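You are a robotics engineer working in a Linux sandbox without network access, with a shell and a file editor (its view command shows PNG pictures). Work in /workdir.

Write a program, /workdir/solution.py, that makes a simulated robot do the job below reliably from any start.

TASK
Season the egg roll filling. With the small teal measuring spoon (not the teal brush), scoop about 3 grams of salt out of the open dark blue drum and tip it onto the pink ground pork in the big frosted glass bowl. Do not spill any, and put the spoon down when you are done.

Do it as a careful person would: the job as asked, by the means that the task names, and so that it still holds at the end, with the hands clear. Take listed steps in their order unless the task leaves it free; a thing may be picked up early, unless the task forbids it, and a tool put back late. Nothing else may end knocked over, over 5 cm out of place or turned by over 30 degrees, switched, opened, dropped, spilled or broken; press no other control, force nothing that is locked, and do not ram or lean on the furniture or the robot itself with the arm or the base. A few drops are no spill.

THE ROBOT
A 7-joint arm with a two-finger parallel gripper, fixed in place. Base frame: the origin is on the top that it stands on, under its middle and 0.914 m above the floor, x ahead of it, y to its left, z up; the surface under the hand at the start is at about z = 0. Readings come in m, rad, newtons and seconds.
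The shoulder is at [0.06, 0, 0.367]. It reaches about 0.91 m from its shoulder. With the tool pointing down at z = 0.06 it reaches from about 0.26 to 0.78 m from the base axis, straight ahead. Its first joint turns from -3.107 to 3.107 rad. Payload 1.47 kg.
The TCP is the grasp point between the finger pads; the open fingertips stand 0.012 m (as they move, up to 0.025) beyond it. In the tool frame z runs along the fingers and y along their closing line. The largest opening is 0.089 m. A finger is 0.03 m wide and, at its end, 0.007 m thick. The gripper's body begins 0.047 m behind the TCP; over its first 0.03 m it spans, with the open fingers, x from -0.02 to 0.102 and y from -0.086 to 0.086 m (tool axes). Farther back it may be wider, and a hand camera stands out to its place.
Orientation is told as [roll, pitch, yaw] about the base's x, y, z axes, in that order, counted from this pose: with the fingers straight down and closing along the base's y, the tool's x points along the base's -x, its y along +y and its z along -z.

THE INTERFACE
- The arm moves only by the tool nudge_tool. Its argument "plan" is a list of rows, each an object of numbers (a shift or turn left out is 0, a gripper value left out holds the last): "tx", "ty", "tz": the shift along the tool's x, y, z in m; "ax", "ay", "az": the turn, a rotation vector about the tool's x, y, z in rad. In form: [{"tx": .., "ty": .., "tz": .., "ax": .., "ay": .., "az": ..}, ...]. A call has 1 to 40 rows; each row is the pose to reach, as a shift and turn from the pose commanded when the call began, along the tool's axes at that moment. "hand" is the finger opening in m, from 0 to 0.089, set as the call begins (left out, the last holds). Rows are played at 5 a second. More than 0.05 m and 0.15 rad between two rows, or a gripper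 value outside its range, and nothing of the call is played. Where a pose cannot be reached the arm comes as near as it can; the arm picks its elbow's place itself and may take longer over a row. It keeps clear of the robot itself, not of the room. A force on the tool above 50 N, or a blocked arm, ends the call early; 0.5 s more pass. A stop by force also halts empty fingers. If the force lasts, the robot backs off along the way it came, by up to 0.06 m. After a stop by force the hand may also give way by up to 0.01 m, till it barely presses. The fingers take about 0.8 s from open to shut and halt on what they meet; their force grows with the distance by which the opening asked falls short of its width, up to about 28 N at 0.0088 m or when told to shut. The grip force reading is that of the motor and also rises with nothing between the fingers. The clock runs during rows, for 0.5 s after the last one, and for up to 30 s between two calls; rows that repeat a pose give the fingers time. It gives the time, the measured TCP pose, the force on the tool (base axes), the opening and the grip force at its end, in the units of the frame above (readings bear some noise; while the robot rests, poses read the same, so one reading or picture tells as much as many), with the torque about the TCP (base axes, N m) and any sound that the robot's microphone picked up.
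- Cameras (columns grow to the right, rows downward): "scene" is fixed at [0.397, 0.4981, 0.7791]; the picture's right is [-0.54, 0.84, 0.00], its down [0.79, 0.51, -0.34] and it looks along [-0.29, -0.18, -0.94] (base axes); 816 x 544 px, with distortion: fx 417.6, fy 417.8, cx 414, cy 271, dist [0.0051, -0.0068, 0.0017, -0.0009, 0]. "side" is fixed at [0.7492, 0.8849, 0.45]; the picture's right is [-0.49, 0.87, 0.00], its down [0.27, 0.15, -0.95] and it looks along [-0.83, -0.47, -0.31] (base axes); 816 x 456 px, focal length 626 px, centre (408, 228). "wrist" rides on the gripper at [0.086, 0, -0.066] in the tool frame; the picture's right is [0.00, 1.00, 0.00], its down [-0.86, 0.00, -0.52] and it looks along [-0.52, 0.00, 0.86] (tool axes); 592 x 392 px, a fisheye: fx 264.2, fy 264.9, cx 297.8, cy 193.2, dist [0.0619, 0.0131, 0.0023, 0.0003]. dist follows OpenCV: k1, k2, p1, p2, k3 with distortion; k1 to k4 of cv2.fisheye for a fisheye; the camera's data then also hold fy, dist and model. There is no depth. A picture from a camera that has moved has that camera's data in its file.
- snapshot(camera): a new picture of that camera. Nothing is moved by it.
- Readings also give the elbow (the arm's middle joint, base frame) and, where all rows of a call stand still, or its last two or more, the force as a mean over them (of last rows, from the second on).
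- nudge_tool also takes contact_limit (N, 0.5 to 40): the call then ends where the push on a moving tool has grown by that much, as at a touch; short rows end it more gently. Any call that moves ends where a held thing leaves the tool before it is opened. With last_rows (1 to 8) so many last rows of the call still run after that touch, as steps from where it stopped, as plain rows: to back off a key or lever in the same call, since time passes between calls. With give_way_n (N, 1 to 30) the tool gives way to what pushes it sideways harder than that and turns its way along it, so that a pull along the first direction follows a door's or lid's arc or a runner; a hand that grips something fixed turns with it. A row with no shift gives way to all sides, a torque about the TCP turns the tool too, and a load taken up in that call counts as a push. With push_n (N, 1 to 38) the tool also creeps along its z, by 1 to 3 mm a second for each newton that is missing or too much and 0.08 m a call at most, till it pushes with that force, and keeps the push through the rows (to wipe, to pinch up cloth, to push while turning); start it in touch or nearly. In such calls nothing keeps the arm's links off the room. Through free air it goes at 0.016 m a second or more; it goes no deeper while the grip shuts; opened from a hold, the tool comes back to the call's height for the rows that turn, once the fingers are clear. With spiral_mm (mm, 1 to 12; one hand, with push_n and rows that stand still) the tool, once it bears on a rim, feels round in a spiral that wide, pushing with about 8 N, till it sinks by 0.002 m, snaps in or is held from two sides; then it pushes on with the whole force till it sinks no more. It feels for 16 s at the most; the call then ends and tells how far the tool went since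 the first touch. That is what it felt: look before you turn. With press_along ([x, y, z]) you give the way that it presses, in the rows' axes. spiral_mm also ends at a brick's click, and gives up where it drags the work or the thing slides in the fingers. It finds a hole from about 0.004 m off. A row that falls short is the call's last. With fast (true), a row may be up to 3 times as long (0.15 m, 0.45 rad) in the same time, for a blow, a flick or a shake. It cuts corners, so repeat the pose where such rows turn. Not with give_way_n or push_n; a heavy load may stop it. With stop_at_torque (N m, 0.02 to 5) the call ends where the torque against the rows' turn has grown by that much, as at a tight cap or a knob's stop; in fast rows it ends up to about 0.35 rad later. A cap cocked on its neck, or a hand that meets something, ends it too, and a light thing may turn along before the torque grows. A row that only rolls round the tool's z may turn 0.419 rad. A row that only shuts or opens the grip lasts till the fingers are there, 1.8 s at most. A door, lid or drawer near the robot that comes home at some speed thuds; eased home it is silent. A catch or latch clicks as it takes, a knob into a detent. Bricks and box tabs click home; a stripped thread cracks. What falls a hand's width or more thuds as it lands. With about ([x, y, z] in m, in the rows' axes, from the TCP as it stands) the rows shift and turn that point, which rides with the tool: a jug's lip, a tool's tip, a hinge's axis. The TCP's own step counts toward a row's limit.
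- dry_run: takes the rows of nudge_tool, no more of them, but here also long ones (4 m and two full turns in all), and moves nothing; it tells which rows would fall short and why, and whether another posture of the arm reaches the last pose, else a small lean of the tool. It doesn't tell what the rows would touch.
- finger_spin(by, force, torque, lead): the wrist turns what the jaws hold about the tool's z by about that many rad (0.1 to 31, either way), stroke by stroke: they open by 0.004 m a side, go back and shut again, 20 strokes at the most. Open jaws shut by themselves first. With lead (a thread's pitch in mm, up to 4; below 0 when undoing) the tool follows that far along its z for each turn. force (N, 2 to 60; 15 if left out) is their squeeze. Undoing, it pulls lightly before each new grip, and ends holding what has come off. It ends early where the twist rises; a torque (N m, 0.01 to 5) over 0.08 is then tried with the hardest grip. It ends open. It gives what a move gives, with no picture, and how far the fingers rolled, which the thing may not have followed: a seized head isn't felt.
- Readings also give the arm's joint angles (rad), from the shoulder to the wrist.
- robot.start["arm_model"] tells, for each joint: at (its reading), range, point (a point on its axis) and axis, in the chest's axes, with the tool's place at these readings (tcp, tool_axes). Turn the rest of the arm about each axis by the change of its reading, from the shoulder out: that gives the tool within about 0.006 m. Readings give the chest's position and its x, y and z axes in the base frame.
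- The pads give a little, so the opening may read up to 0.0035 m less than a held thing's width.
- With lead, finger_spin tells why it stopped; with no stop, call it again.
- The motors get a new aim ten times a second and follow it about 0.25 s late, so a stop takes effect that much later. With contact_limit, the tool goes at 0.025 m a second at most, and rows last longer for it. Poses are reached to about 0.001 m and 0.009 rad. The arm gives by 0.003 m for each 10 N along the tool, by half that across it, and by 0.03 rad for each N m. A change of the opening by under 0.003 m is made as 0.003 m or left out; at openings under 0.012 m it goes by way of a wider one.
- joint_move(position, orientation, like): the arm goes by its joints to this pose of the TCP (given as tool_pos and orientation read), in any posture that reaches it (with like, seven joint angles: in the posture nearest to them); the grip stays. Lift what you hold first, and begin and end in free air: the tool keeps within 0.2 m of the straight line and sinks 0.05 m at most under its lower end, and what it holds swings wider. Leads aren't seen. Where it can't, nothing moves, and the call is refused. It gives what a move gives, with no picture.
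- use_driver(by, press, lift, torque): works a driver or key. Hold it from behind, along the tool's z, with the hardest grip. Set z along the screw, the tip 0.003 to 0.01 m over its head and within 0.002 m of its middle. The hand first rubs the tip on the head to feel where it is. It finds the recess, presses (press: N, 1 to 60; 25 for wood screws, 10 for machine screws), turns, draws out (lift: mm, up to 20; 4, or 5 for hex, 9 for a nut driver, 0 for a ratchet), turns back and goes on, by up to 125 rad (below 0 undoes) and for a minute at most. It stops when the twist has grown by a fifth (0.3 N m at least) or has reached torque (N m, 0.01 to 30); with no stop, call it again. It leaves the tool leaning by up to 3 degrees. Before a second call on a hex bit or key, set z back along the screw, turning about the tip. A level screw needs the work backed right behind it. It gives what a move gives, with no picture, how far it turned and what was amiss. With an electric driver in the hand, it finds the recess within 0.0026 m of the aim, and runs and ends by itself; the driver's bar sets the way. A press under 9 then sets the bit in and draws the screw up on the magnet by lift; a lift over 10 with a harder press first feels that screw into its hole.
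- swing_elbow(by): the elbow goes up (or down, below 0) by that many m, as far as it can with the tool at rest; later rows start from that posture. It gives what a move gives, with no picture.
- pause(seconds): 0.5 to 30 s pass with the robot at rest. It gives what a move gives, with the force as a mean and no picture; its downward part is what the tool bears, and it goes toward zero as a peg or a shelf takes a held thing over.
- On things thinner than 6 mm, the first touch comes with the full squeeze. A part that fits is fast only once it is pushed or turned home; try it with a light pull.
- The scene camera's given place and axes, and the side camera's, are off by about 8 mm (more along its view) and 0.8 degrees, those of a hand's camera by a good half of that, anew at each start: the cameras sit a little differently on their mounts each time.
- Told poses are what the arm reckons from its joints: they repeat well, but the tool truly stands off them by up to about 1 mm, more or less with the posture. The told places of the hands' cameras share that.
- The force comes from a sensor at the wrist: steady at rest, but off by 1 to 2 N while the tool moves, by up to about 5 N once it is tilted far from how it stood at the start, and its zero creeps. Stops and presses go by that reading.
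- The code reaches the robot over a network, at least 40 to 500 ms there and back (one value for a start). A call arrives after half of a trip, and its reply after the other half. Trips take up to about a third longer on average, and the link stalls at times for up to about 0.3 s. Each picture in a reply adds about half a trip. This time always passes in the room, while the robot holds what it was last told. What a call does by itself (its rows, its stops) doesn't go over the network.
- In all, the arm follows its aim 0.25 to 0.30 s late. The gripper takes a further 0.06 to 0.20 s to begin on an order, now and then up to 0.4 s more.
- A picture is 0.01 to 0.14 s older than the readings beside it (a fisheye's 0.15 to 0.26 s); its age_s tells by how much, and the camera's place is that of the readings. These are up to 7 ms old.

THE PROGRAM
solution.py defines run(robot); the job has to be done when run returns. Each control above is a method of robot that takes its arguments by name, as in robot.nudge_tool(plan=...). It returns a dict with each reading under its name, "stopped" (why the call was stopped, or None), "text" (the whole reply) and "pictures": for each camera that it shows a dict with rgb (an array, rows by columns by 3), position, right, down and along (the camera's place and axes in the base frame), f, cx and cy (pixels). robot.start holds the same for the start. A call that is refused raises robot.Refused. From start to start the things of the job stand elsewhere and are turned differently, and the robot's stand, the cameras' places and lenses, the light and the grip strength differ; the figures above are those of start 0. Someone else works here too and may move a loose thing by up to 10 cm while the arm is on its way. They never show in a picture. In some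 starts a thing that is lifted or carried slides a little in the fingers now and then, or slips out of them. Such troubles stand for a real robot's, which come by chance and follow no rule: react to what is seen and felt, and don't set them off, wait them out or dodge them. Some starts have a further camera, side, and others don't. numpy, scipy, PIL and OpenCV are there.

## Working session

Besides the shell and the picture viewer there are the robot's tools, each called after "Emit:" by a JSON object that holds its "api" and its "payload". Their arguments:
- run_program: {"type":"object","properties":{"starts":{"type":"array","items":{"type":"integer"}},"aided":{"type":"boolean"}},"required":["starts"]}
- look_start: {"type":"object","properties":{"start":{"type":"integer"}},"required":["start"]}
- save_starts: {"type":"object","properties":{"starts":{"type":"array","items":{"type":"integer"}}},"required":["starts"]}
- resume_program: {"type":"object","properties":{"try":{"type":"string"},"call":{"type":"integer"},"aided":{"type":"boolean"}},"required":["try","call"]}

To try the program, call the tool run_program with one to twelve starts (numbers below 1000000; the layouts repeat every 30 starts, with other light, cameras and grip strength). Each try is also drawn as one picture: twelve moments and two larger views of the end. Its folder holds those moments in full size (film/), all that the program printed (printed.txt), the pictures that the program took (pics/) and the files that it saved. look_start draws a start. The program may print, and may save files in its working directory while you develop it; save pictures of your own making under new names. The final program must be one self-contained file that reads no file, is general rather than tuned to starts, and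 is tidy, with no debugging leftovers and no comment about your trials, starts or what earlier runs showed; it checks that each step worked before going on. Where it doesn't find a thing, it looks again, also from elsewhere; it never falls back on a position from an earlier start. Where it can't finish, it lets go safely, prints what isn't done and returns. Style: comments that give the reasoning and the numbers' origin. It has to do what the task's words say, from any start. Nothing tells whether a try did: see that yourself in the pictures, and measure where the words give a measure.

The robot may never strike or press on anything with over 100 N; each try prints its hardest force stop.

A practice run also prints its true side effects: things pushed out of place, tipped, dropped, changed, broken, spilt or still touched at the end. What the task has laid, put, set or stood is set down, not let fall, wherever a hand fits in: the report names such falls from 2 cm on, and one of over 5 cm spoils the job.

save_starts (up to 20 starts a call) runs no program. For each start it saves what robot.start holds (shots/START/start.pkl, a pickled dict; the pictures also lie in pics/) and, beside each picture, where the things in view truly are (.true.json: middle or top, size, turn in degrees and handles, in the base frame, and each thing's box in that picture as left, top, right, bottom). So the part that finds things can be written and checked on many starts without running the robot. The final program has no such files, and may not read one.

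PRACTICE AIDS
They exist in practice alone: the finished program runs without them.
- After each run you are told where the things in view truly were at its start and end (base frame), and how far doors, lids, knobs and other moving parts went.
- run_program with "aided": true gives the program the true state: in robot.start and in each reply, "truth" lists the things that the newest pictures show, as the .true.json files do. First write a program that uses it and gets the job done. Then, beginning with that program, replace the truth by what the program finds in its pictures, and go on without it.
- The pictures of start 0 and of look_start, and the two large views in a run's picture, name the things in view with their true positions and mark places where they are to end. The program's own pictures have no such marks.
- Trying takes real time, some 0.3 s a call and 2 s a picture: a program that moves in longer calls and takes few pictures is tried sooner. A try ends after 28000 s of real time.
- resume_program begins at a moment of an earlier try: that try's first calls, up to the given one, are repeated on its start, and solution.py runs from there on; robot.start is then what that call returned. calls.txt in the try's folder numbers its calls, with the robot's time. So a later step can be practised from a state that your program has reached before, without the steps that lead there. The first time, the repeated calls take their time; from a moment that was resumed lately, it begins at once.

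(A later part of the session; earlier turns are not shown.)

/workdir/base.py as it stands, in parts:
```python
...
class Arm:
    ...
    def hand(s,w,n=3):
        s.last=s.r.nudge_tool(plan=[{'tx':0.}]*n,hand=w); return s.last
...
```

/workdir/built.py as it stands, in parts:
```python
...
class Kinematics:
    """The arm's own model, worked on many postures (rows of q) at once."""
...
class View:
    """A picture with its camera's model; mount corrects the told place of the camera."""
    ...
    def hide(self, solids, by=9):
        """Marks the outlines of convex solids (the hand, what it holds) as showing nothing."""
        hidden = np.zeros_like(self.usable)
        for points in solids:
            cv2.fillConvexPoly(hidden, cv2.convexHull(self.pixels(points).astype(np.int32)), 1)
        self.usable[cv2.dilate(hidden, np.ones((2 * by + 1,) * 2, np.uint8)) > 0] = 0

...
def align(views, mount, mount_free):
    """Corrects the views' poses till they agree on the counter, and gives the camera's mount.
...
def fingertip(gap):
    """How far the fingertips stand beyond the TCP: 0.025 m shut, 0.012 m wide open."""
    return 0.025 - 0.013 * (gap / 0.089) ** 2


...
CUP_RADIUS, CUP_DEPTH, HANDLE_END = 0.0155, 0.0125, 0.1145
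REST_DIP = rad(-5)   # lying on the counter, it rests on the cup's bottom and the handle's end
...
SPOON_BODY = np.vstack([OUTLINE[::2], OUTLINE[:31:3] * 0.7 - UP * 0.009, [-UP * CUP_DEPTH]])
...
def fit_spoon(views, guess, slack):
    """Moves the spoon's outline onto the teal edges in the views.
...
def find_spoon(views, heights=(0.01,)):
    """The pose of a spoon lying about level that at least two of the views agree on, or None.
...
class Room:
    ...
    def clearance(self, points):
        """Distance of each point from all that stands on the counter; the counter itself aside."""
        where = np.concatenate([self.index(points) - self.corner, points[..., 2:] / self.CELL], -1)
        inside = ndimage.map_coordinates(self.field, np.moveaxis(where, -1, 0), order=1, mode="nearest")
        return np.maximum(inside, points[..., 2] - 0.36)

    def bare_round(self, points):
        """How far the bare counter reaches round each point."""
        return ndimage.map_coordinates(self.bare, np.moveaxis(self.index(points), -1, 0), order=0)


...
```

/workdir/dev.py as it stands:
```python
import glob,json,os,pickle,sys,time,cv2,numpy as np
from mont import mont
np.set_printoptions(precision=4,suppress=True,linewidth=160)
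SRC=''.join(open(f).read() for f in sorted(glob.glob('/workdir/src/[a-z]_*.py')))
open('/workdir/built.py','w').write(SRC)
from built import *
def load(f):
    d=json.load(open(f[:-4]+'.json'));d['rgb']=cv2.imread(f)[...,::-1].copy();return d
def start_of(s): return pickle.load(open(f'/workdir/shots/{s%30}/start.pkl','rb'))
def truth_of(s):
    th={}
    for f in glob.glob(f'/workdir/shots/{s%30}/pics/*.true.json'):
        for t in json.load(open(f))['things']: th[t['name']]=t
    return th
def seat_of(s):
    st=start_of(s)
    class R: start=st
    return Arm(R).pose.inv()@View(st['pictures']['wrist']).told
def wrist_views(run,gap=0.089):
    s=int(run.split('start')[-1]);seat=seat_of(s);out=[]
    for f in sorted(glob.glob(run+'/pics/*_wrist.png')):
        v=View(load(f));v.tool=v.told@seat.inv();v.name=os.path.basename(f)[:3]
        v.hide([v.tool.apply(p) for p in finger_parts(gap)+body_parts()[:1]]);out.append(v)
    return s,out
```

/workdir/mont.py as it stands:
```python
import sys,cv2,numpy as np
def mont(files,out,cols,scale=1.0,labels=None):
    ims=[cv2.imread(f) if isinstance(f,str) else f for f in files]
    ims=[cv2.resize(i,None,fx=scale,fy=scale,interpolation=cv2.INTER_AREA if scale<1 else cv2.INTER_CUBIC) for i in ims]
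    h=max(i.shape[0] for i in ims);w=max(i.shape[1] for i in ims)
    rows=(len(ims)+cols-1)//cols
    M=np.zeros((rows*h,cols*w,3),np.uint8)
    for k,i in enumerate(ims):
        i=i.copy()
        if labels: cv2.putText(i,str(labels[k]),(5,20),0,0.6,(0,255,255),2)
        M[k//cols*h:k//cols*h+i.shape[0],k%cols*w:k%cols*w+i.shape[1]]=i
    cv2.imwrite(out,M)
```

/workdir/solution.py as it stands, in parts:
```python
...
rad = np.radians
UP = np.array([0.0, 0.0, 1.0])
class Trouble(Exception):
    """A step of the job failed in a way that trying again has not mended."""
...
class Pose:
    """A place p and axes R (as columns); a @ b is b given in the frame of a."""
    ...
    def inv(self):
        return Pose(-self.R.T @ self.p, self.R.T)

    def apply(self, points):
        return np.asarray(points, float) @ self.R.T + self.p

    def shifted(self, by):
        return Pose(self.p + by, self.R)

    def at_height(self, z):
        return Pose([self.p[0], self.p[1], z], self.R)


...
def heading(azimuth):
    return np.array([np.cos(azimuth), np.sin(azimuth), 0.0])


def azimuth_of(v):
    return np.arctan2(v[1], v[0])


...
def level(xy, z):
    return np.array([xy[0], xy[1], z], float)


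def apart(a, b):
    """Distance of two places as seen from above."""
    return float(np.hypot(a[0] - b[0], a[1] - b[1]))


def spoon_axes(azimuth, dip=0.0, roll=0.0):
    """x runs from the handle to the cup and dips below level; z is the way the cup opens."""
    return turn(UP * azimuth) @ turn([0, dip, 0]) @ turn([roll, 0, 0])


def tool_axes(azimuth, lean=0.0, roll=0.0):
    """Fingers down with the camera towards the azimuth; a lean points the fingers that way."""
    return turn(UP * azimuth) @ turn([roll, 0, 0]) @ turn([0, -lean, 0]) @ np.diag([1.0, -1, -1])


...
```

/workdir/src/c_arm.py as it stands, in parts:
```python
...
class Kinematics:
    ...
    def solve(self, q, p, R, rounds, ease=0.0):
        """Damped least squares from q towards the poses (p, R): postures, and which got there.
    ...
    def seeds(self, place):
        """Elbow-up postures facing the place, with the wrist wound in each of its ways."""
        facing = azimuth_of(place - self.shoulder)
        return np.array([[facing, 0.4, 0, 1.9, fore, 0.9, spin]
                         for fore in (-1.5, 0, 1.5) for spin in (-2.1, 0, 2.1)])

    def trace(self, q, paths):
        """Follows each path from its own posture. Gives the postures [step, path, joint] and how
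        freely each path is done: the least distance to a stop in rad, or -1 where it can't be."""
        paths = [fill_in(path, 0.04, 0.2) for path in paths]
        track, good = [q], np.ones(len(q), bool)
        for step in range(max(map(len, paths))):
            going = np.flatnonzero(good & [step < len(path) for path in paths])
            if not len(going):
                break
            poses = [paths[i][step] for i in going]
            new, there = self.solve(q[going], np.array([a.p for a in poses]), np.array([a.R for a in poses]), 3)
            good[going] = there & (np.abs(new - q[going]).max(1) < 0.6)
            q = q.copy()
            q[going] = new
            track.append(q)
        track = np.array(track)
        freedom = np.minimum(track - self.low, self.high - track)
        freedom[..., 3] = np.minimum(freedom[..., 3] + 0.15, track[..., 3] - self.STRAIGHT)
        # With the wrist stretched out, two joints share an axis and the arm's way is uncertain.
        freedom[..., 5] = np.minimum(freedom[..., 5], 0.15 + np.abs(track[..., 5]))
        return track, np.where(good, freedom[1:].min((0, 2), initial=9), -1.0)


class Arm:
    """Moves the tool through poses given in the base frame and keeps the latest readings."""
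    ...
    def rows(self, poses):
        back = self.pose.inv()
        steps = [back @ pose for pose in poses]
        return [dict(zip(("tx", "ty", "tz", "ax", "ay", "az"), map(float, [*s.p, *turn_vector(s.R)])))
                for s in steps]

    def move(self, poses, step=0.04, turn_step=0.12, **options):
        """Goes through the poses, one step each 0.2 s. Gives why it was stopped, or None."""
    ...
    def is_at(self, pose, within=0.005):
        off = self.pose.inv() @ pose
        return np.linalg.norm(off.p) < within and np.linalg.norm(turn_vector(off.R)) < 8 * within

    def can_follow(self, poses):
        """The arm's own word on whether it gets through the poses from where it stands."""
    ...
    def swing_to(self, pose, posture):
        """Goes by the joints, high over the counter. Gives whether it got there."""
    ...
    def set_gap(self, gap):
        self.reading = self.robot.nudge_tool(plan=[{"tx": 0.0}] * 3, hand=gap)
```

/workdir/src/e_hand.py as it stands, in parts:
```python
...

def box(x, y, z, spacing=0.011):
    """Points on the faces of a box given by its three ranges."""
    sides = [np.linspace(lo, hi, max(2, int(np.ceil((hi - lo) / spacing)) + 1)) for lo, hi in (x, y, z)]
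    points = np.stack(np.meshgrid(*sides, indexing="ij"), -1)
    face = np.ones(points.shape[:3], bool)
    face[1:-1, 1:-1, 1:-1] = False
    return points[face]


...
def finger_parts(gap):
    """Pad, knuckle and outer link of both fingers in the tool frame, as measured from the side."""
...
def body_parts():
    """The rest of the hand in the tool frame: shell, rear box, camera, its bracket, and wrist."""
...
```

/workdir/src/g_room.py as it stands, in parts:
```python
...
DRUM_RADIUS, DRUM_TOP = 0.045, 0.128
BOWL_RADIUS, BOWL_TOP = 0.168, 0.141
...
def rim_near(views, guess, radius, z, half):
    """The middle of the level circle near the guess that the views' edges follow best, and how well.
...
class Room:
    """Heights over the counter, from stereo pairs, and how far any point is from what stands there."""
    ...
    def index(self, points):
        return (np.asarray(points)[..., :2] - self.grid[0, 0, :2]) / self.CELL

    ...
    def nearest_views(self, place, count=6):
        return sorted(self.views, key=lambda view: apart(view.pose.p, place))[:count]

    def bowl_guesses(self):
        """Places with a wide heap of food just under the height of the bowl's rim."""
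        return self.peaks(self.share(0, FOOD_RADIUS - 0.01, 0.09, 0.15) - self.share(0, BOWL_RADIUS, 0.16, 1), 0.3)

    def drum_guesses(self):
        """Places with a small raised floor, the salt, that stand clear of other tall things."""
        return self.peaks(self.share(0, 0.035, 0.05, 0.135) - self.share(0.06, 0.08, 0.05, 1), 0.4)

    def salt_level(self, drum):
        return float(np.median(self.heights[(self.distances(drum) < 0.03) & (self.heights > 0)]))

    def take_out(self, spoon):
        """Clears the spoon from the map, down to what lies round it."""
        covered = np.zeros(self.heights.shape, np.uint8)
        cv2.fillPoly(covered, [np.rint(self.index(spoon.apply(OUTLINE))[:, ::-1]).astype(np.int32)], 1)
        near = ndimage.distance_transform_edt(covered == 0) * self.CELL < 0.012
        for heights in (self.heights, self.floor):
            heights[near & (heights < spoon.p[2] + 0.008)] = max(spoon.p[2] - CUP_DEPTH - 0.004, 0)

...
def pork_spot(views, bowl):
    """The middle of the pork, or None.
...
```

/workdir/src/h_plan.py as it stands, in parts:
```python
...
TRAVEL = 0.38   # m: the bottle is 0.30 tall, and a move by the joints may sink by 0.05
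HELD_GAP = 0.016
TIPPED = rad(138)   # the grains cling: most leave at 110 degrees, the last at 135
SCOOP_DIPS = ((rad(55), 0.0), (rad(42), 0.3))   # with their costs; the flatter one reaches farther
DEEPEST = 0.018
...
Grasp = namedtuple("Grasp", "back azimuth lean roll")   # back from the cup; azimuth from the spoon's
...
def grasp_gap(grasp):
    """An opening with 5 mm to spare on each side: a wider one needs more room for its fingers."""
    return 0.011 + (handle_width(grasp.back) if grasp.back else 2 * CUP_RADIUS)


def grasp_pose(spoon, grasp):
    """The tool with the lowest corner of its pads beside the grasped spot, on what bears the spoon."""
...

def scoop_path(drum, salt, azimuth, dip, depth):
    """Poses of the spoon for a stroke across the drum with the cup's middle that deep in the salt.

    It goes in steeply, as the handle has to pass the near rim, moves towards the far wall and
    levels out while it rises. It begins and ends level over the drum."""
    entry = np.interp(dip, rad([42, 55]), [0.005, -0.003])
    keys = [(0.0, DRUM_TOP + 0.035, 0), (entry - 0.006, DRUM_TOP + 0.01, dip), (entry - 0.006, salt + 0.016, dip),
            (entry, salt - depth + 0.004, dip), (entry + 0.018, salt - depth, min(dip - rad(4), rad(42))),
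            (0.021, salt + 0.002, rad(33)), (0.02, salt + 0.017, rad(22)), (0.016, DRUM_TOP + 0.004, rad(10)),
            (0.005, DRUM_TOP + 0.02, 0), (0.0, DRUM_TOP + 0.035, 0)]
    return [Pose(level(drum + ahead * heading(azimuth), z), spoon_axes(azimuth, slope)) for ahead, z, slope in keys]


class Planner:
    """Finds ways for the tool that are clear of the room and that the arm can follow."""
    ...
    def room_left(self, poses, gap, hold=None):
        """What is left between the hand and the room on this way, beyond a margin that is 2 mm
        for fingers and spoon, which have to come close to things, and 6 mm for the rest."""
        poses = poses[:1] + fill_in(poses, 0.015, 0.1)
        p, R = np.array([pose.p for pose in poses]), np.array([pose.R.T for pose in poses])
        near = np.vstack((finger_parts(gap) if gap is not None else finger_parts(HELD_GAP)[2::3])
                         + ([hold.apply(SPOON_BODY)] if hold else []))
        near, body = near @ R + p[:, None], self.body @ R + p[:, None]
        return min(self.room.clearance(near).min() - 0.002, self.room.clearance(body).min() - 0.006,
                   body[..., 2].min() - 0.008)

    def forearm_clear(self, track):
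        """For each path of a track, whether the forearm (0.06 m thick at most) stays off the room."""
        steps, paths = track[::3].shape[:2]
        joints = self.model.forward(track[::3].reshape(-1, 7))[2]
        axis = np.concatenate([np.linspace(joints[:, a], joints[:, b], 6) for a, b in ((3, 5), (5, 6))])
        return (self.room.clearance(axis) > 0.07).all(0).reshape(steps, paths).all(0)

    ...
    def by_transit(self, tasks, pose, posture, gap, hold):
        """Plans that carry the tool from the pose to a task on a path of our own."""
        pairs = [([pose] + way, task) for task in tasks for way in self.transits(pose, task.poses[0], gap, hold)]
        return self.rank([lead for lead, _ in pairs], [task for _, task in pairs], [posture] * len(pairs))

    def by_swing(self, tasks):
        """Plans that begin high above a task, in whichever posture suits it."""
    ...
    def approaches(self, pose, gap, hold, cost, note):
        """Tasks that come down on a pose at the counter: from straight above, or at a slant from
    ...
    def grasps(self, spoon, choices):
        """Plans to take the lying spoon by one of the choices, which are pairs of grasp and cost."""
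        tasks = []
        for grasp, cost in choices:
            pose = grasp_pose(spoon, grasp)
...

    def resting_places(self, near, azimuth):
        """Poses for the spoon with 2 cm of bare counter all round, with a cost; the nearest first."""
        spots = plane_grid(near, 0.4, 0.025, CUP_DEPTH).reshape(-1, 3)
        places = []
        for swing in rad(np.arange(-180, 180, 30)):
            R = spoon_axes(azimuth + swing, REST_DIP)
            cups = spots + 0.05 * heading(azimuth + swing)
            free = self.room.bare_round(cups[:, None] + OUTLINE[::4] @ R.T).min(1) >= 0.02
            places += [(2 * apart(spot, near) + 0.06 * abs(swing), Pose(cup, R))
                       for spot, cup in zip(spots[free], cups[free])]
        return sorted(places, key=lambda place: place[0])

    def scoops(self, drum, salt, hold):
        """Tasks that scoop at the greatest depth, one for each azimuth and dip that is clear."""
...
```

```bash
cd /workdir && python - <<'E'
p='/workdir/src/h_plan.py';s=open(p).read()
a=s.index('    entry = np.interp(dip');b=s.index('    return [Pose(level(drum + ahead')
s=s[:a]+'''    first, last, slope = (np.interp(dip, rad([38, 55]), pair)
                          for pair in ((0.013, -0.003), (0.024, 0.016), rad([35, 42])))
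    keys = [(0.0, DRUM_TOP + 0.035, 0), (first - 0.008, salt + 0.018, dip), (first, salt - depth + 0.004, dip),
            (last, salt - depth, slope), (last + 0.002, salt + 0.002, rad(33)), (0.02, salt + 0.017, rad(22)),
            (0.016, DRUM_TOP + 0.004, rad(10)), (0.005, DRUM_TOP + 0.02, 0), (0.0, DRUM_TOP + 0.035, 0)]
'''+s[b:]
s=s.replace("(rad(42), 0.3))","(rad(38), 0.3))")
s=s.replace("spoon_axes(azimuth, slope)) for ahead, z, slope in keys]","spoon_axes(azimuth, down)) for ahead, z, down in keys]")
open(p,'w').write(s)
p='/workdir/src/c_arm.py';s=open(p).read()
a=s.index("        # With the wrist stretched out");b=s.index("        return track, np.where(good")
s=s[:a]+s[b:]
open(p,'w').write(s)
E
cat > src/i_job.py <<'E'


# ------------------------------------------------------------------ the job

OPEN = 0.089
GUARD = 6.0   # N: well over the sensor's 2 N of error in motion, and too little to shift the bowl

# Grasps to work with. The camera faces the cup, so that it can count the salt, and the hand leans
# back over the handle, so that it needn't point upwards to tip the cup over.
WORK_LEANS = ((rad(45), 0.0), (rad(37), 0.05), (rad(30), 0.15), (rad(53), 0.1), (rad(60), 0.25))
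WORK_SPOTS = ((0.075, 0.0), (0.085, 0.1))
# Any sound grasp, just to move the spoon. Only near the cup is it high enough for a rolled hand.
ANY_GRASPS = [(Grasp(back, rad(flip), rad(lean), rad(roll)), 0.02 * abs(roll) + 3 * abs(back - 0.05) + 0.002 * abs(lean))
              for back in (0.0, 0.03, 0.05, 0.07, 0.09) for flip in (0, 180) for lean in (-40, -20, 0, 20, 40, 55)
              for roll in ((0, -10, 10) if back < 0.06 else (0,))]


class Lost(Trouble):
    """The spoon has left the fingers."""


class Job:
    def __init__(self, robot):
        self.robot, self.arm = robot, Arm(robot)
        self.mount = Pose(np.zeros(3), np.eye(3))
        self.stations, self.visited = [], []
        self.room = self.planner = None
        self.bowl = self.pork = self.drum = self.salt = None
        self.spoon = None     # its pose while it lies
        self.hold = None      # its pose in the tool frame while it is held
        self.way_out = None   # the pose in free air from which the hand came down to the counter

    # -- moving and looking

    def go(self, poses, **options):
        stopped = self.arm.move(poses, **options)
        self.check_hold(stopped)
        if stopped:
            raise Trouble(f"the arm was stopped: {stopped}")
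        if not self.arm.is_at(poses[-1], 0.008):
            raise Trouble("the arm fell short of its way")

    def check_hold(self, stopped=None):
        if self.hold and (self.arm.gap < 0.005 or "left the tool" in (stopped or "")):
            self.hold = None
            raise Lost("the spoon slipped out of the fingers")

    def back_out(self):
        """Leaves the counter the way the hand came."""
        if self.way_out:
            self.go([self.arm.pose.shifted(0.02 * UP), self.way_out], step=0.015)
            self.way_out = None

    def rise(self):
        self.back_out()
        if self.arm.pose.p[2] < TRAVEL - 0.01:
            self.go([self.arm.pose.at_height(TRAVEL)])

    def begin(self, plans):
        """Goes to the start of the first of the plans that the arm agrees to, and gives that plan."""
        for plan in plans[:6]:
            if plan.lead is None:
                self.rise()
                there = self.arm.swing_to(plan.task.poses[0], plan.posture)
                self.check_hold(self.arm.reading["stopped"])
                if there and self.arm.can_follow(plan.task.poses):
                    self.go(plan.task.poses[1:2])
                    return plan._replace(task=plan.task._replace(poses=plan.task.poses[1:]))
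            elif self.arm.can_follow(plan.lead + plan.task.poses):
                self.go(plan.lead + plan.task.poses[:1], step=0.025, turn_step=0.1)
                return plan
        return None

    def look(self):
        self.arm.reading = self.robot.pause(seconds=0.5)   # pictures are up to 0.26 s old
        view = View(self.robot.snapshot(camera="wrist")["pictures"]["wrist"], self.mount)
        view.hide([self.arm.pose.apply(part) for part in finger_parts(self.arm.gap) + body_parts()[:1]])
        return view

    # -- finding the things

    def take_station(self, target):
        """Three pictures from 0.47 m above the target, or from as near to that as is easy to reach.

        The hand faces another way at each station, which lets align tell the camera's mount."""
        self.rise()
        self.visited.append(target)
        shoulder = self.arm.model.shoulder
        bearing = azimuth_of(target - shoulder)
        eye = level(shoulder + np.clip(apart(target, shoulder), 0.40, 0.66) * heading(bearing), 0.47)
        facing = bearing + (-0.5, 0.5, 0.0)[len(self.stations) % 3]
        # The camera looks 31 degrees back from the fingers; they would hide what lies further back.
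        R = tool_axes(facing, rad(17) + np.arctan2((target - eye) @ heading(facing), 0.42))
        poses = [Pose(eye + 0.04 * heading(facing + a) - R @ CAMERA, R) for a in rad([0, 120, 240])]
        model = self.arm.model
        q, there = model.solve(np.vstack([self.arm.joints, model.seeds(eye)]), poses[0].p, R, 30, ease=0.3)
        if not there.any() or not self.arm.swing_to(poses[0], min(q[there], key=lambda a: np.abs(a[2::2]).sum())):
            return
        views = [self.look()]
        for pose in poses[1:]:
            self.go([pose])
            views.append(self.look())
        self.stations.append(views)
        self.mount = align([view for station in self.stations[-4:] for view in station], self.mount, True)

    def survey(self):
        """Looks round till bowl, drum and spoon are found, each in pictures from close above it."""
        if self.arm.gap < OPEN - 0.01:
            self.rise()
            self.arm.set_gap(OPEN)
        shoulder = self.arm.model.shoulder
        first = self.arm.pose.p if self.spoon is None else self.spoon.p
        lookouts = [first] + [shoulder + reach * heading(azimuth_of(first - shoulder) + rad(swing))
                              for swing in (0, 45, -45, 90, -90, 135, -135) for reach in (0.7, 0.3)]
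        self.stations, self.visited, found = [], [], []
        while True:
            unvisited = [place for place in found + lookouts * (len(found) < 3)
                         if all(apart(place, seen) > 0.15 for seen in self.visited)]
            if not unvisited:
                break
            self.take_station(unvisited[0])
            if self.stations:
                found = self.find_things()
        if len(found) < 3:
            names = [name for name in ("pork", "drum", "spoon") if getattr(self, name) is None]
            raise Trouble("could not find the " + " or the ".join(names))
        self.salt = self.room.salt_level(self.drum)
        self.room.take_out(self.spoon)
        self.settle()

    def find_things(self):
        self.room = room = Room(self.stations, self.arm.model.shoulder)
        self.bowl = room.vessel(room.bowl_guesses(), BOWL_RADIUS, BOWL_TOP)
        self.drum = room.vessel(room.drum_guesses(), DRUM_RADIUS, DRUM_TOP)
        self.pork = None if self.bowl is None else pork_spot(room.nearest_views(self.bowl), self.bowl)
        self.spoon = find_spoon(room.views[-9:])
        return [place for place in (self.pork, self.drum, self.spoon and self.spoon.p) if place is not None]

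    def settle(self):
        self.room.settle(self.bowl, self.drum, (self.bowl + self.drum + self.spoon.p) / 3)
        self.planner = Planner(self.arm.model, self.room)

    def sight_spoon(self, guess, slack):
        """The spoon's pose near the guess in a new picture, or None if it isn't there."""
        self.view = self.look()
        fits = []
        for slide in (0, -0.012, 0.012, -0.025, 0.025):
            fits.append(fit_spoon([self.view], guess.shifted(slide * guess.R[:, 0]), np.array(slack)))
            if fits[-1][1][0] > 0.85:
                break
        pose, (share,) = max(fits, key=lambda fit: fit[1][0])
        return pose if share > 0.6 else None

    def sight_lying_spoon(self):
        return self.sight_spoon(self.spoon, [0.01, 0.01, 0.002, 0.01, 0.01, 0.1])

    def check_spoon_in_hand(self):
        """Measures how the spoon sits now, as it may slide in the fingers. Gives how far the cup moved."""
        self.check_hold()
        expected = self.arm.pose @ self.hold
        seen = self.sight_spoon(expected, [0.01, 0.003, 0.004, 0.03, 0.08, 0.03])
        self.check_hold()
        if seen is None:
            raise Trouble("the spoon isn't where it should be in the fingers")
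        self.hold = self.arm.pose.inv() @ seen
        return np.linalg.norm(seen.p - expected.p)

    # -- taking the spoon and putting it down

    def work_grasps(self):
        """The grasps, with their costs, with which the arm can scoop in the drum."""
        choices = []
        for (lean, lean_cost), (back, back_cost) in product(WORK_LEANS, WORK_SPOTS):
            grasp = Grasp(back, 0.0, lean, 0.0)
            hold = grasp_pose(self.spoon, grasp).inv() @ self.spoon
            plans = self.planner.by_swing(self.planner.scoops(self.drum, self.salt, hold))
            if plans:
                choices.append((grasp, lean_cost + back_cost + 0.4 - plans[0].merit))
        if not choices:
            raise Trouble("the drum is out of reach")
        least = min(cost for _, cost in choices)
        return [(grasp, cost - least) for grasp, cost in choices]

    def touch_down(self, pose):
        """Goes straight down to about the pose till it touches. Gives how much higher that was."""
        self.go([pose.shifted(0.01 * UP)], step=0.005, contact_limit=GUARD)
        stopped = self.arm.move([pose.shifted(-0.008 * UP)], step=0.002, contact_limit=3)
        self.check_hold(stopped)
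        return self.arm.pose.p[2] - pose.p[2]

    def pick(self, plan):
        """From the start of a grasping plan: takes the spoon. False if it has moved or is missed."""
        grasp, pose = plan.task.note, plan.task.poses[-1]
        self.arm.set_gap(grasp_gap(grasp))
        for height in (None, 0.025):
            if height:
                self.way_out = plan.task.poses[0]
                self.go([pose.shifted(height * UP)], contact_limit=GUARD)
            seen = self.sight_lying_spoon()
            if seen is None or np.linalg.norm(grasp_pose(seen, grasp).p - plan.task.poses[-1].p) > 0.012:
                return False
            self.spoon, pose = seen, grasp_pose(seen, grasp)
        self.go([pose.shifted(0.025 * UP)])
        if self.touch_down(pose) > 0.007:   # a finger stands on something
            return False
        self.go([self.arm.pose.shifted(0.0018 * UP)])   # just off the counter; the tips come forward as they shut
        self.arm.set_gap(0.0)
        if abs(self.arm.gap + 0.011 - grasp_gap(grasp)) > 0.005:
            self.arm.set_gap(grasp_gap(grasp))
            return False
        self.hold = self.arm.pose.inv() @ self.spoon
        self.back_out()
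        return True
E
python - <<'E'
p='/workdir/src/g_room.py';s=open(p).read()
s=s.replace('''    def salt_level(''','''    def vessel(self, guesses, radius, top):
        """The guess, refined, at which a rim of that size is. True rims fit by 0.5 to 0.8, others by under 0.3."""
        fits = [rim_near(self.nearest_views(guess), guess, radius, top, 0.02 + radius / 4) for guess in guesses]
        return max(((fit, place) for place, fit in fits if fit > 0.4), key=lambda pair: pair[0], default=(0, None))[1]

    def salt_level(''')
open(p,'w').write(s)
p='/workdir/src/e_hand.py';s=open(p).read()
s=s.replace('''def box(''','''CAMERA = np.array([0.086, 0.0, -0.066])   # in the tool frame


def box(''',1)
open(p,'w').write(s)
p='/workdir/src/c_arm.py';s=open(p).read()
s=s.replace("plan=[{\"tx\": 0.0}] * 3, hand=gap","plan=[{\"tx\": 0.0}] * 5, hand=gap")
open(p,'w').write(s)
E
cat > mk.py <<'E'
import sys,glob
S=''.join(open(f).read() for f in sorted(glob.glob('/workdir/src/[a-z]_*.py')))
for f in sys.argv[1:]: S+='\n\n'+open(f).read()
compile(S,'s','exec');open('/workdir/solution.py','w').write(S)
E
cat > x1.py <<'E'
import pickle,time
def keep(job,name):
    d={k:v for k,v in job.__dict__.items() if k not in('robot','arm','planner','room')}
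    pickle.dump(d,open(name,'wb'))
def run(robot):
    job=Job(robot);job.survey()
    print('t',job.arm.reading['t'],len(job.stations),job.bowl.round(3),job.drum.round(3),job.spoon.p.round(3),round(job.salt,4),job.mount.p.round(4))
    plans=job.planner.grasps(job.spoon,job.work_grasps())
    print([(round(p.merit,2),np.round(p.task.note,2).tolist()) for p in plans[:3]])
    plan=job.begin(plans)
    print(robot.dry_run(plan=job.arm.rows(plan.task.poses)))
    print('pick',job.pick(plan),job.arm.gap,job.hold.p.round(4))
    print(job.check_spoon_in_hand(),job.hold.p.round(4))
    T=job.planner.scoops(job.drum,job.salt,job.hold)
    pl=job.planner.by_transit(T,job.arm.pose,job.arm.joints,HELD_GAP,job.hold)
    print([(round(p.merit,2),np.degrees(p.task.note).round().tolist()) for p in pl[:3]])
    plan=job.begin(pl);print(job.arm.joints,plan.end.round(2))
    print(job.check_spoon_in_hand(),job.hold.p.round(4),rim_near([job.view],job.drum,DRUM_RADIUS,DRUM_TOP,0.11))
    print('t',job.arm.reading['t'])
    job.stations=[];job.note=plan.task.note;keep(job,'job.pkl')
E
python mk.py x1.py
```

```text
(no output)
```

Emit:
{"api": "run_program", "payload": {"starts": [31]}}

```text
start 31: the program crashed; ended at 62 s after 37 calls; force stops 0; side effects: none; picture: runs/012_start31/film.png
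truly, at the start (base frame, m): teal measuring spoon middle [-0.002, 0.443, 0.003], turned -112.0 degrees; salt drum middle [0.26, 0.46, 0.064], turned 0.0 degrees; frosted glass bowl middle [0.02, 0.676, 0.078], turned 0.0 degrees; egg roll middle [0.372, 0.27, 0.018], turned 96.0 degrees; egg roll middle [0.327, 0.27, 0.018], turned 93.0 degrees; egg roll middle [0.282, 0.27, 0.018], turned 90.0 degrees; steel tray middle [0.33, 0.27, 0.009], turned 0.0 degrees; egg roll middle [0.237, 0.27, 0.018], turned 87.0 degrees; egg middle [0.502, 0.527, 0.025], turned -11.0 degrees; egg middle [0.561, 0.529, 0.025], turned -43.0 degrees; white plate middle [0.535, 0.568, 0.012], turned 0.0 degrees; kitchen scale middle [0.67, 0.3, 0.009], turned 0.0 degrees
truly, at the end (base frame, m): teal measuring spoon middle [-0.002, 0.443, 0.003], turned -112.0 degrees; salt drum middle [0.26, 0.46, 0.064], turned 0.0 degrees; frosted glass bowl middle [0.02, 0.676, 0.078], turned 0.0 degrees; teal pastry brush middle [-0.112, 0.391, 0.062], turned 109.0 degrees; brush cup middle [-0.105, 0.375, 0.038], turned 0.0 degrees; cornstarch lid middle [-0.245, 0.247, 0.148], turned 0.0 degrees; egg roll wrapper middle [0.041, 0.26, 0.005], its own corners [[-0.057, 0.177, 0.003], [0.12, 0.161, 0.005], [0.136, 0.339, 0.005], [-0.041, 0.355, 0.004]], 100% lying open; egg roll wrapper middle [0.038, 0.258, 0.003], its own corners [[-0.056, 0.172, 0.002], [0.121, 0.162, 0.002], [0.132, 0.34, 0.003], [-0.046, 0.35, 0.002]], 100% lying open; egg roll wrapper middle [0.043, 0.255, 0.004], its own corners [[-0.04, 0.158, 0.004], [0.137, 0.17, 0.004], [0.126, 0.348, 0.004], [-0.052, 0.336, 0.004]], 100% lying open; egg roll wrapper middle [0.044, 0.259, 0.002], its own corners [[-0.043, 0.165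, 0.002], [0.135, 0.171, 0.001], [0.13, 0.349, 0.002], [-0.048, 0.343, 0.002]], 100% lying open; cornstarch canister middle [-0.245, 0.247, 0.076], turned 0.0 degrees; egg roll middle [0.237, 0.27, 0.018], turned 87.0 degrees
t 62.0 4 [0.019 0.673 0.   ] [0.259 0.459 0.   ] [0.014 0.488 0.013] 0.0995 [-0.0005  0.0013 -0.0027]
[]
Traceback (most recent call last):
  File "solution.py", line 1132, in run
    print(robot.dry_run(plan=job.arm.rows(plan.task.poses)))
                                          ^^^^^^^^^
AttributeError: 'NoneType' object has no attribute 'task'
```

```bash
cd /workdir && python - <<'E'
p='/workdir/src/h_plan.py';s=open(p).read()
a=s.index('    def resting_places(')
s=s[:a]+'''    def grasp_room(self, spoon, choices):
        """The most room that one of the grasps has round the lying spoon."""
        return max(self.room_left([grasp_pose(spoon, grasp)], grasp_gap(grasp)) for grasp, _ in choices)

    def slides(self, spoon, choices):
        """Plans to draw the spoon, by a corner of the shut fingers in its cup, to where one of the
        grasps has room. The cup is round, so the hand may lean any way that is free."""
        goals = []
        for length, way in product((0.03, 0.05, 0.075, 0.1), rad(np.arange(0, 360, 22.5))):
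            path = trailed(spoon, length * heading(way))
            swept = np.array([pose.apply(SPOON_BODY) for pose in path[1:]])
            left = self.grasp_room(path[-1], choices) if self.room.clearance(swept).min() > 0.003 else -1
            if left > 0.004:
                rough = self.room.bare_round(np.array([pose.p for pose in path[1:]])).min() < 0.01
                goals.append((2 * length + 20 * max(0.02 - left, 0) + 0.3 * rough, path[-1]))
        tasks = []
        for (cost, goal), azimuth, lean in product(sorted(goals, key=lambda pair: pair[0])[:5],
                                                   rad(np.arange(0, 360, 20)), rad([45, -35])):
            R = tool_axes(azimuth, lean)
            pose = Pose(spoon.p - 0.009 * UP - R @ [-0.015 * np.sign(lean), 0, fingertip(0)], R)
            after = [pose.shifted(goal.p - spoon.p + z * UP) for z in (0, 0.025, 0.13)]
            if self.room_left([pose] + after, 0.0) > 0:
                tasks += [task._replace(poses=task.poses + after)
                          for task in self.approaches(pose, 0.0, None, cost, goal)[:1]]
        return self.by_swing(tasks)

'''+s[a:]
s=s.replace('''def scoop_path(''','''def trailed(spoon, shift):
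    """Poses of the spoon while its cup is drawn along the counter and the handle trails behind."""
    path = [spoon]
    for _ in range(10):
        cup = path[-1].p + shift / 10
        path.append(Pose(cup, spoon_axes(azimuth_of(cup - path[-1].apply([-HANDLE_END, 0, 0])), REST_DIP)))
    return path


def scoop_path(''')
open(p,'w').write(s)
E
cat >> src/i_job.py <<'E'

    def slide(self, plan):
        """From the start of a sliding plan: draws the spoon out. False if it has moved meanwhile."""
        entry, hover, pose, drawn, _, exit_pose = plan.task.poses
        self.arm.set_gap(0.0)
        planned = self.spoon.p
        for near in (False, True):
            if near:
                self.way_out = entry
                self.go([hover], contact_limit=GUARD)
            seen = self.sight_lying_spoon()
            if seen is None or apart(seen.p, planned) > 0.01:
                return False
            self.spoon = seen
        self.touch_down(pose.shifted(self.spoon.p - planned))
        self.go([self.arm.pose.shifted(0.0015 * UP)])
        self.arm.move([drawn.at_height(self.arm.pose.p[2])], step=0.005, contact_limit=GUARD)
        self.way_out, self.spoon = exit_pose, plan.task.note
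        self.back_out()
        return True

    def put_down(self, choices=None):
        """Lays the spoon on the nearest bare counter; given grasps, where one of them is easy."""
        gap = self.arm.gap + 0.011
        places = self.planner.resting_places(self.spoon.apply([-0.05, 0, 0]), azimuth_of(self.spoon.R[:, 0]))
        tasks, plans = [], []
        for cost, place in places:
            if choices:
                grasps = self.planner.grasp_room(place, choices[:1]) > 0.012 and self.planner.grasps(place, choices)
                if not grasps or grasps[0].merit < 0.1:
                    continue
                cost = cost / 2 - grasps[0].merit
            tasks += self.planner.approaches(place @ self.hold.inv(), gap, self.hold, cost, place)[:1]
            if len(tasks) == 30:
                plans, tasks = self.carry_plans(tasks), []
                if plans:
                    break
        plan = self.begin(plans or self.carry_plans(tasks))
        if plan is None:
            raise Trouble("found no place to put the spoon down")
        self.way_out, hover, pose = plan.task.poses
        self.go([hover], contact_limit=GUARD)
        self.touch_down(pose)
        self.spoon, self.hold = self.arm.pose @ self.hold, None
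        self.arm.set_gap(gap)
        self.back_out()

    def carry_plans(self, tasks):
        """Plans to take the empty spoon to one of the tasks: low and direct where the arm can."""
        return (self.planner.by_transit(tasks, self.arm.pose, self.arm.joints, self.arm.gap, self.hold)[:3]
                + self.planner.by_swing(tasks)[:3])

    def take_spoon(self):
        """Gets the spoon into a working grasp, moving it first if it lies too tight for one."""
        choices = self.work_grasps()
        for _ in range(8):
            planner = self.planner
            plan = self.begin([plan for plan in planner.grasps(self.spoon, choices) if plan.merit > -0.05])
            if plan:
                if self.pick(plan):
                    return
            elif plan := self.begin([plan for plan in planner.grasps(self.spoon, ANY_GRASPS) if plan.merit > -0.1]):
                if self.pick(plan):
                    self.put_down(choices)
            elif plan := self.begin(planner.slides(self.spoon, ANY_GRASPS[::3])):
                self.slide(plan)
            else:
                raise Trouble("the hand can't get at the spoon")
            self.back_out()
            seen = self.sight_lying_spoon()
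            if seen is None:
                self.survey()
            else:
                self.spoon = seen
        raise Trouble("could not get hold of the spoon")
E
cat >> dev.py <<'E'
class Fake:
    def __init__(s,st): s.start=st
def replay(run,n=None,first=0):
    """job with the survey of a run rebuilt from its pictures"""
    f=f'/workdir/v/J{os.path.basename(run)}_{first}.pkl'
    s=int(run.split('start')[-1]);job=Job(Fake(start_of(s)))
    if os.path.exists(f): job.stations,job.mount=pickle.load(open(f,'rb'))
    else:
        calls=[l.split() for l in open(run+'/calls.txt')];names=[c[-1] for c in calls];pat='joint_move pause snapshot nudge_tool pause snapshot nudge_tool pause snapshot'.split()
        at=[i for i in range(first,len(names)) if names[i:i+9]==pat]
        at=[a for k,a in enumerate(at) if a-at[0]<=10*k][:n]
        V={v.name:v for v in wrist_views(run)[1]};keys=sorted(V)
        for a in at:
            job.stations.append([V[min(keys,key=lambda k:abs(int(k)-int(calls[a+j][0])-0.1))] for j in (2,5,8)])
        job.mount=align([v for st in job.stations for v in st],job.mount,True)
        pickle.dump((job.stations,job.mount),open(f,'wb'))
    job.find_things();job.salt=job.room.salt_level(job.drum);job.room.take_out(job.spoon);job.settle();return job
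def hmap(z):
    im=cv2.applyColorMap(np.clip(np.maximum(z+0.005,0)**0.6*600,0,255).astype(np.uint8),cv2.COLORMAP_TURBO);im[z==-1]=0;return im
def brief(pl,n=2): return [(round(float(p.merit),2),round(float(p.task.cost),2),np.round(p.task.note,2).tolist() if isinstance(p.task.note,tuple) else None) for p in pl[:n]]
E
head -12 runs/012_start31/calls.txt; ls runs/012_start31/pics | grep png | tr '\n' ' '
cat > t.py <<'E'
from dev import *
job=replay('runs/012_start31');print(len(job.stations),job.spoon.p)
ch=job.work_grasps();print([(np.round(g,2).tolist(),round(c,2)) for g,c in ch])
print(brief(job.planner.grasps(job.spoon,ch)),brief(job.planner.grasps(job.spoon,ANY_GRASPS)))
for s in (15,23,5,14):
    R,S,D,B=pickle.load(open(f'v/R{s}.pkl','rb'));D[2]=0;R.settle(B,D,(D+B+S.p)/3);P=Planner(Kinematics(start_of(s)),R)
    j=Job(Fake(start_of(s)));j.spoon=S;j.planner=P;j.drum=D;j.salt=0.099
    ch=j.work_grasps()
    if s==14: print([(np.round(g,2).tolist(),round(c,2)) for g,c in ch])
    t=time.time();pl=P.slides(S,ANY_GRASPS[::3]);print(s,brief(P.grasps(S,ch)),brief(P.grasps(S,ANY_GRASPS)),len(pl),brief(pl),[(p.task.note.p-S.p) for p in pl[:2]],time.time()-t)
E
python t.py
```

```text
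1 0.9 s nudge_tool
2 5.1 s joint_move
3 6.3 s pause
4 6.6 s snapshot
5 7.8 s nudge_tool
6 9.0 s pause
7 9.3 s snapshot
8 10.5 s nudge_tool
9 11.7 s pause
10 11.9 s snapshot
11 17.5 s joint_move
12 18.7 s pause
000_scene.png 000_side.png 000_wrist.png 005_wrist.png 008_wrist.png 012_wrist.png 016_wrist.png 019_wrist.png 023_wrist.png 027_wrist.png 030_wrist.png 034_wrist.png 038_wrist.png 041_wrist.png 045_wrist.png /workdir/built.py:376: RuntimeWarning: invalid value encountered in divide
  x = base / np.linalg.norm(base)
Traceback (most recent call last):
  File "/workdir/t.py", line 2, in <module>
    job=replay('runs/012_start31');print(len(job.stations),job.spoon.p)
  File "/workdir/dev.py", line 41, in replay
    job.find_things();job.salt=job.room.salt_level(job.drum);job.room.take_out(job.spoon);job.settle();return job
    ~~~~~~~~~~~~~~~^^
  File "/workdir/built.py", line 1073, in find_things
    self.room = room = Room(self.stations, self.arm.model.shoulder)
                       ~~~~^^^^^^^^^^^^^^^^^^^^^^^^^^^^^^^^^^^^^^^^
  File "/workdir/built.py", line 591, in __init__
    clouds = [stereo_points(a, b) for station in stations for a, b in zip(station, station[1:] + station)]
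              ~~~~~~~~~~~~~^^^^^^
  File "/workdir/built.py", line 389, in stereo_points
    valid = inner & (shift > max(least, 1)) & inner_right[rows, np.maximum(columns - shift, 0).astype(int)]
                                              ~~~~~~~~~~~^^^^^^^^^^^^^^^^^^^^^^^^^^^^^^^^^^^^^^^^^^^^^^^^^^
IndexError: index 641 is out of bounds for axis 1 with size 640
```

```bash
cd /workdir && sed -i 's/inner_right\[rows, np.maximum(columns - shift, 0).astype(int)\]/inner_right[rows, np.clip(columns - shift, 0, size - 1).astype(int)]/' src/d_cam.py && python - <<'E'
p='/workdir/dev.py';s=open(p).read()
s=s.replace("V={v.name:v for v in wrist_views(run)[1]};keys=sorted(V)","V=wrist_views(run)[1][1:]")
s=s.replace("[V[min(keys,key=lambda k:abs(int(k)-int(calls[a+j][0])-0.1))] for j in (2,5,8)]","[V[names[:a+j].count('snapshot')] for j in (2,5,8)]")
open(p,'w').write(s)
E
rm -f v/J*; python t.py
```

```text
4 [0.014  0.4875 0.0133]
[([0.08, 0.0, 0.79, 0.0], np.float64(0.0)), ([0.08, 0.0, 0.79, 0.0], np.float64(0.1)), ([0.08, 0.0, 0.65, 0.0], np.float64(0.05)), ([0.08, 0.0, 0.65, 0.0], np.float64(0.15)), ([0.08, 0.0, 0.52, 0.0], np.float64(0.16)), ([0.08, 0.0, 0.52, 0.0], np.float64(0.26)), ([0.08, 0.0, 0.93, 0.0], np.float64(0.1)), ([0.08, 0.0, 0.93, 0.0], np.float64(0.2)), ([0.08, 0.0, 1.05, 0.0], np.float64(0.24)), ([0.08, 0.0, 1.05, 0.0], np.float64(0.34))]
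[] [(0.31, 0.12, [0.07, 3.14, 0.0, 0.0]), (0.3, 0.12, [0.07, 3.14, 0.0, 0.0])]
15 [] [] 16 [(0.02, 0.39, None), (-0.09, 0.49, None)] [array([-0.0707, -0.0707,  0.    ]), array([-0.0287, -0.0693,  0.    ])] 1.5478737354278564
23 [] [] 6 [(0.25, 0.15, None), (0.16, 0.24, None)] [array([-0.0354, -0.0354,  0.    ]), array([-0.0212, -0.0212,  0.    ])] 1.358952522277832
5 [] [(-0.05, 0.48, [0.09, 3.14, -0.7, 0.0]), (-0.06, 0.48, [0.09, 3.14, -0.7, 0.0])] 0 [] [] 1.063964605331421
[([0.08, 0.0, 1.05, 0.0], np.float64(0.0))]
14 [] [(0.43, 0.0, [0.05, 3.14, 0.0, 0.0]), (0.43, 0.0, [0.05, 0.0, 0.0, 0.0])] 145 [(0.37, 0.06, None), (0.37, 0.06, None)] [array([0.0115, 0.0277, 0.    ]), array([0.  , 0.03, 0.  ])] 2.1398866176605225
```

```bash
cd /workdir && python - <<'E'
p='/workdir/src/h_plan.py';s=open(p).read()
a=s.index("        return min(self.room.clearance(near)");b=s.index("    def forearm_clear")
s=s[:a]+'''        if body[..., 2].min() < 0.01:
            return -1.0
        return min(self.room.clearance(near).min() - 0.002, self.room.clearance(body).min() - 0.006)

'''+s[b:]
open(p,'w').write(s)
E
python t.py | tail -1
cat > x1.py <<'E'
import pickle,time
def keep(job,name):
    d={k:v for k,v in job.__dict__.items() if k not in('robot','arm','planner','room')}
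    pickle.dump(d,open(name,'wb'))
def trace(cls,name):
    f=getattr(cls,name)
    def g(self,*a,**k):
        r=f(self,*a,**k)
        x=r
        if isinstance(r,Plan): x=(round(float(r.merit),2),r.lead is None,np.round(r.task.note,2).tolist() if isinstance(r.task.note,tuple) else r.task.note and r.task.note.p.round(3))
        elif isinstance(r,float): x=round(r,4)
        print(f"{self.arm.reading['t']:.0f} {name} {x}",end='; ')
        return r
    setattr(cls,name,g)
for n in ('survey','begin','pick','slide','put_down','touch_down','check_spoon_in_hand'): trace(Job,n)
def run(robot):
    job=Job(robot);job.survey()
    job.take_spoon()
    job.check_spoon_in_hand();print(job.arm.gap,job.hold.p.round(4),job.salt)
    T=job.planner.scoops(job.drum,job.salt,job.hold)
    plan=job.begin(job.carry_plans(T));print(job.arm.joints,plan.end.round(2))
    job.check_spoon_in_hand();print(job.hold.p.round(4),rim_near([job.view],job.drum,DRUM_RADIUS,DRUM_TOP,0.11))
    job.stations=[];job.note=plan.task.note;keep(job,'job.pkl')
E
python mk.py x1.py
```

```text
14 [] [(0.43, 0.0, [0.05, 3.14, 0.0, 0.0]), (0.43, 0.0, [0.05, 0.0, 0.0, 0.0])] 145 [(0.37, 0.06, None), (0.37, 0.06, None)] [array([0.0115, 0.0277, 0.    ]), array([0.  , 0.03, 0.  ])] 2.1682705879211426
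```

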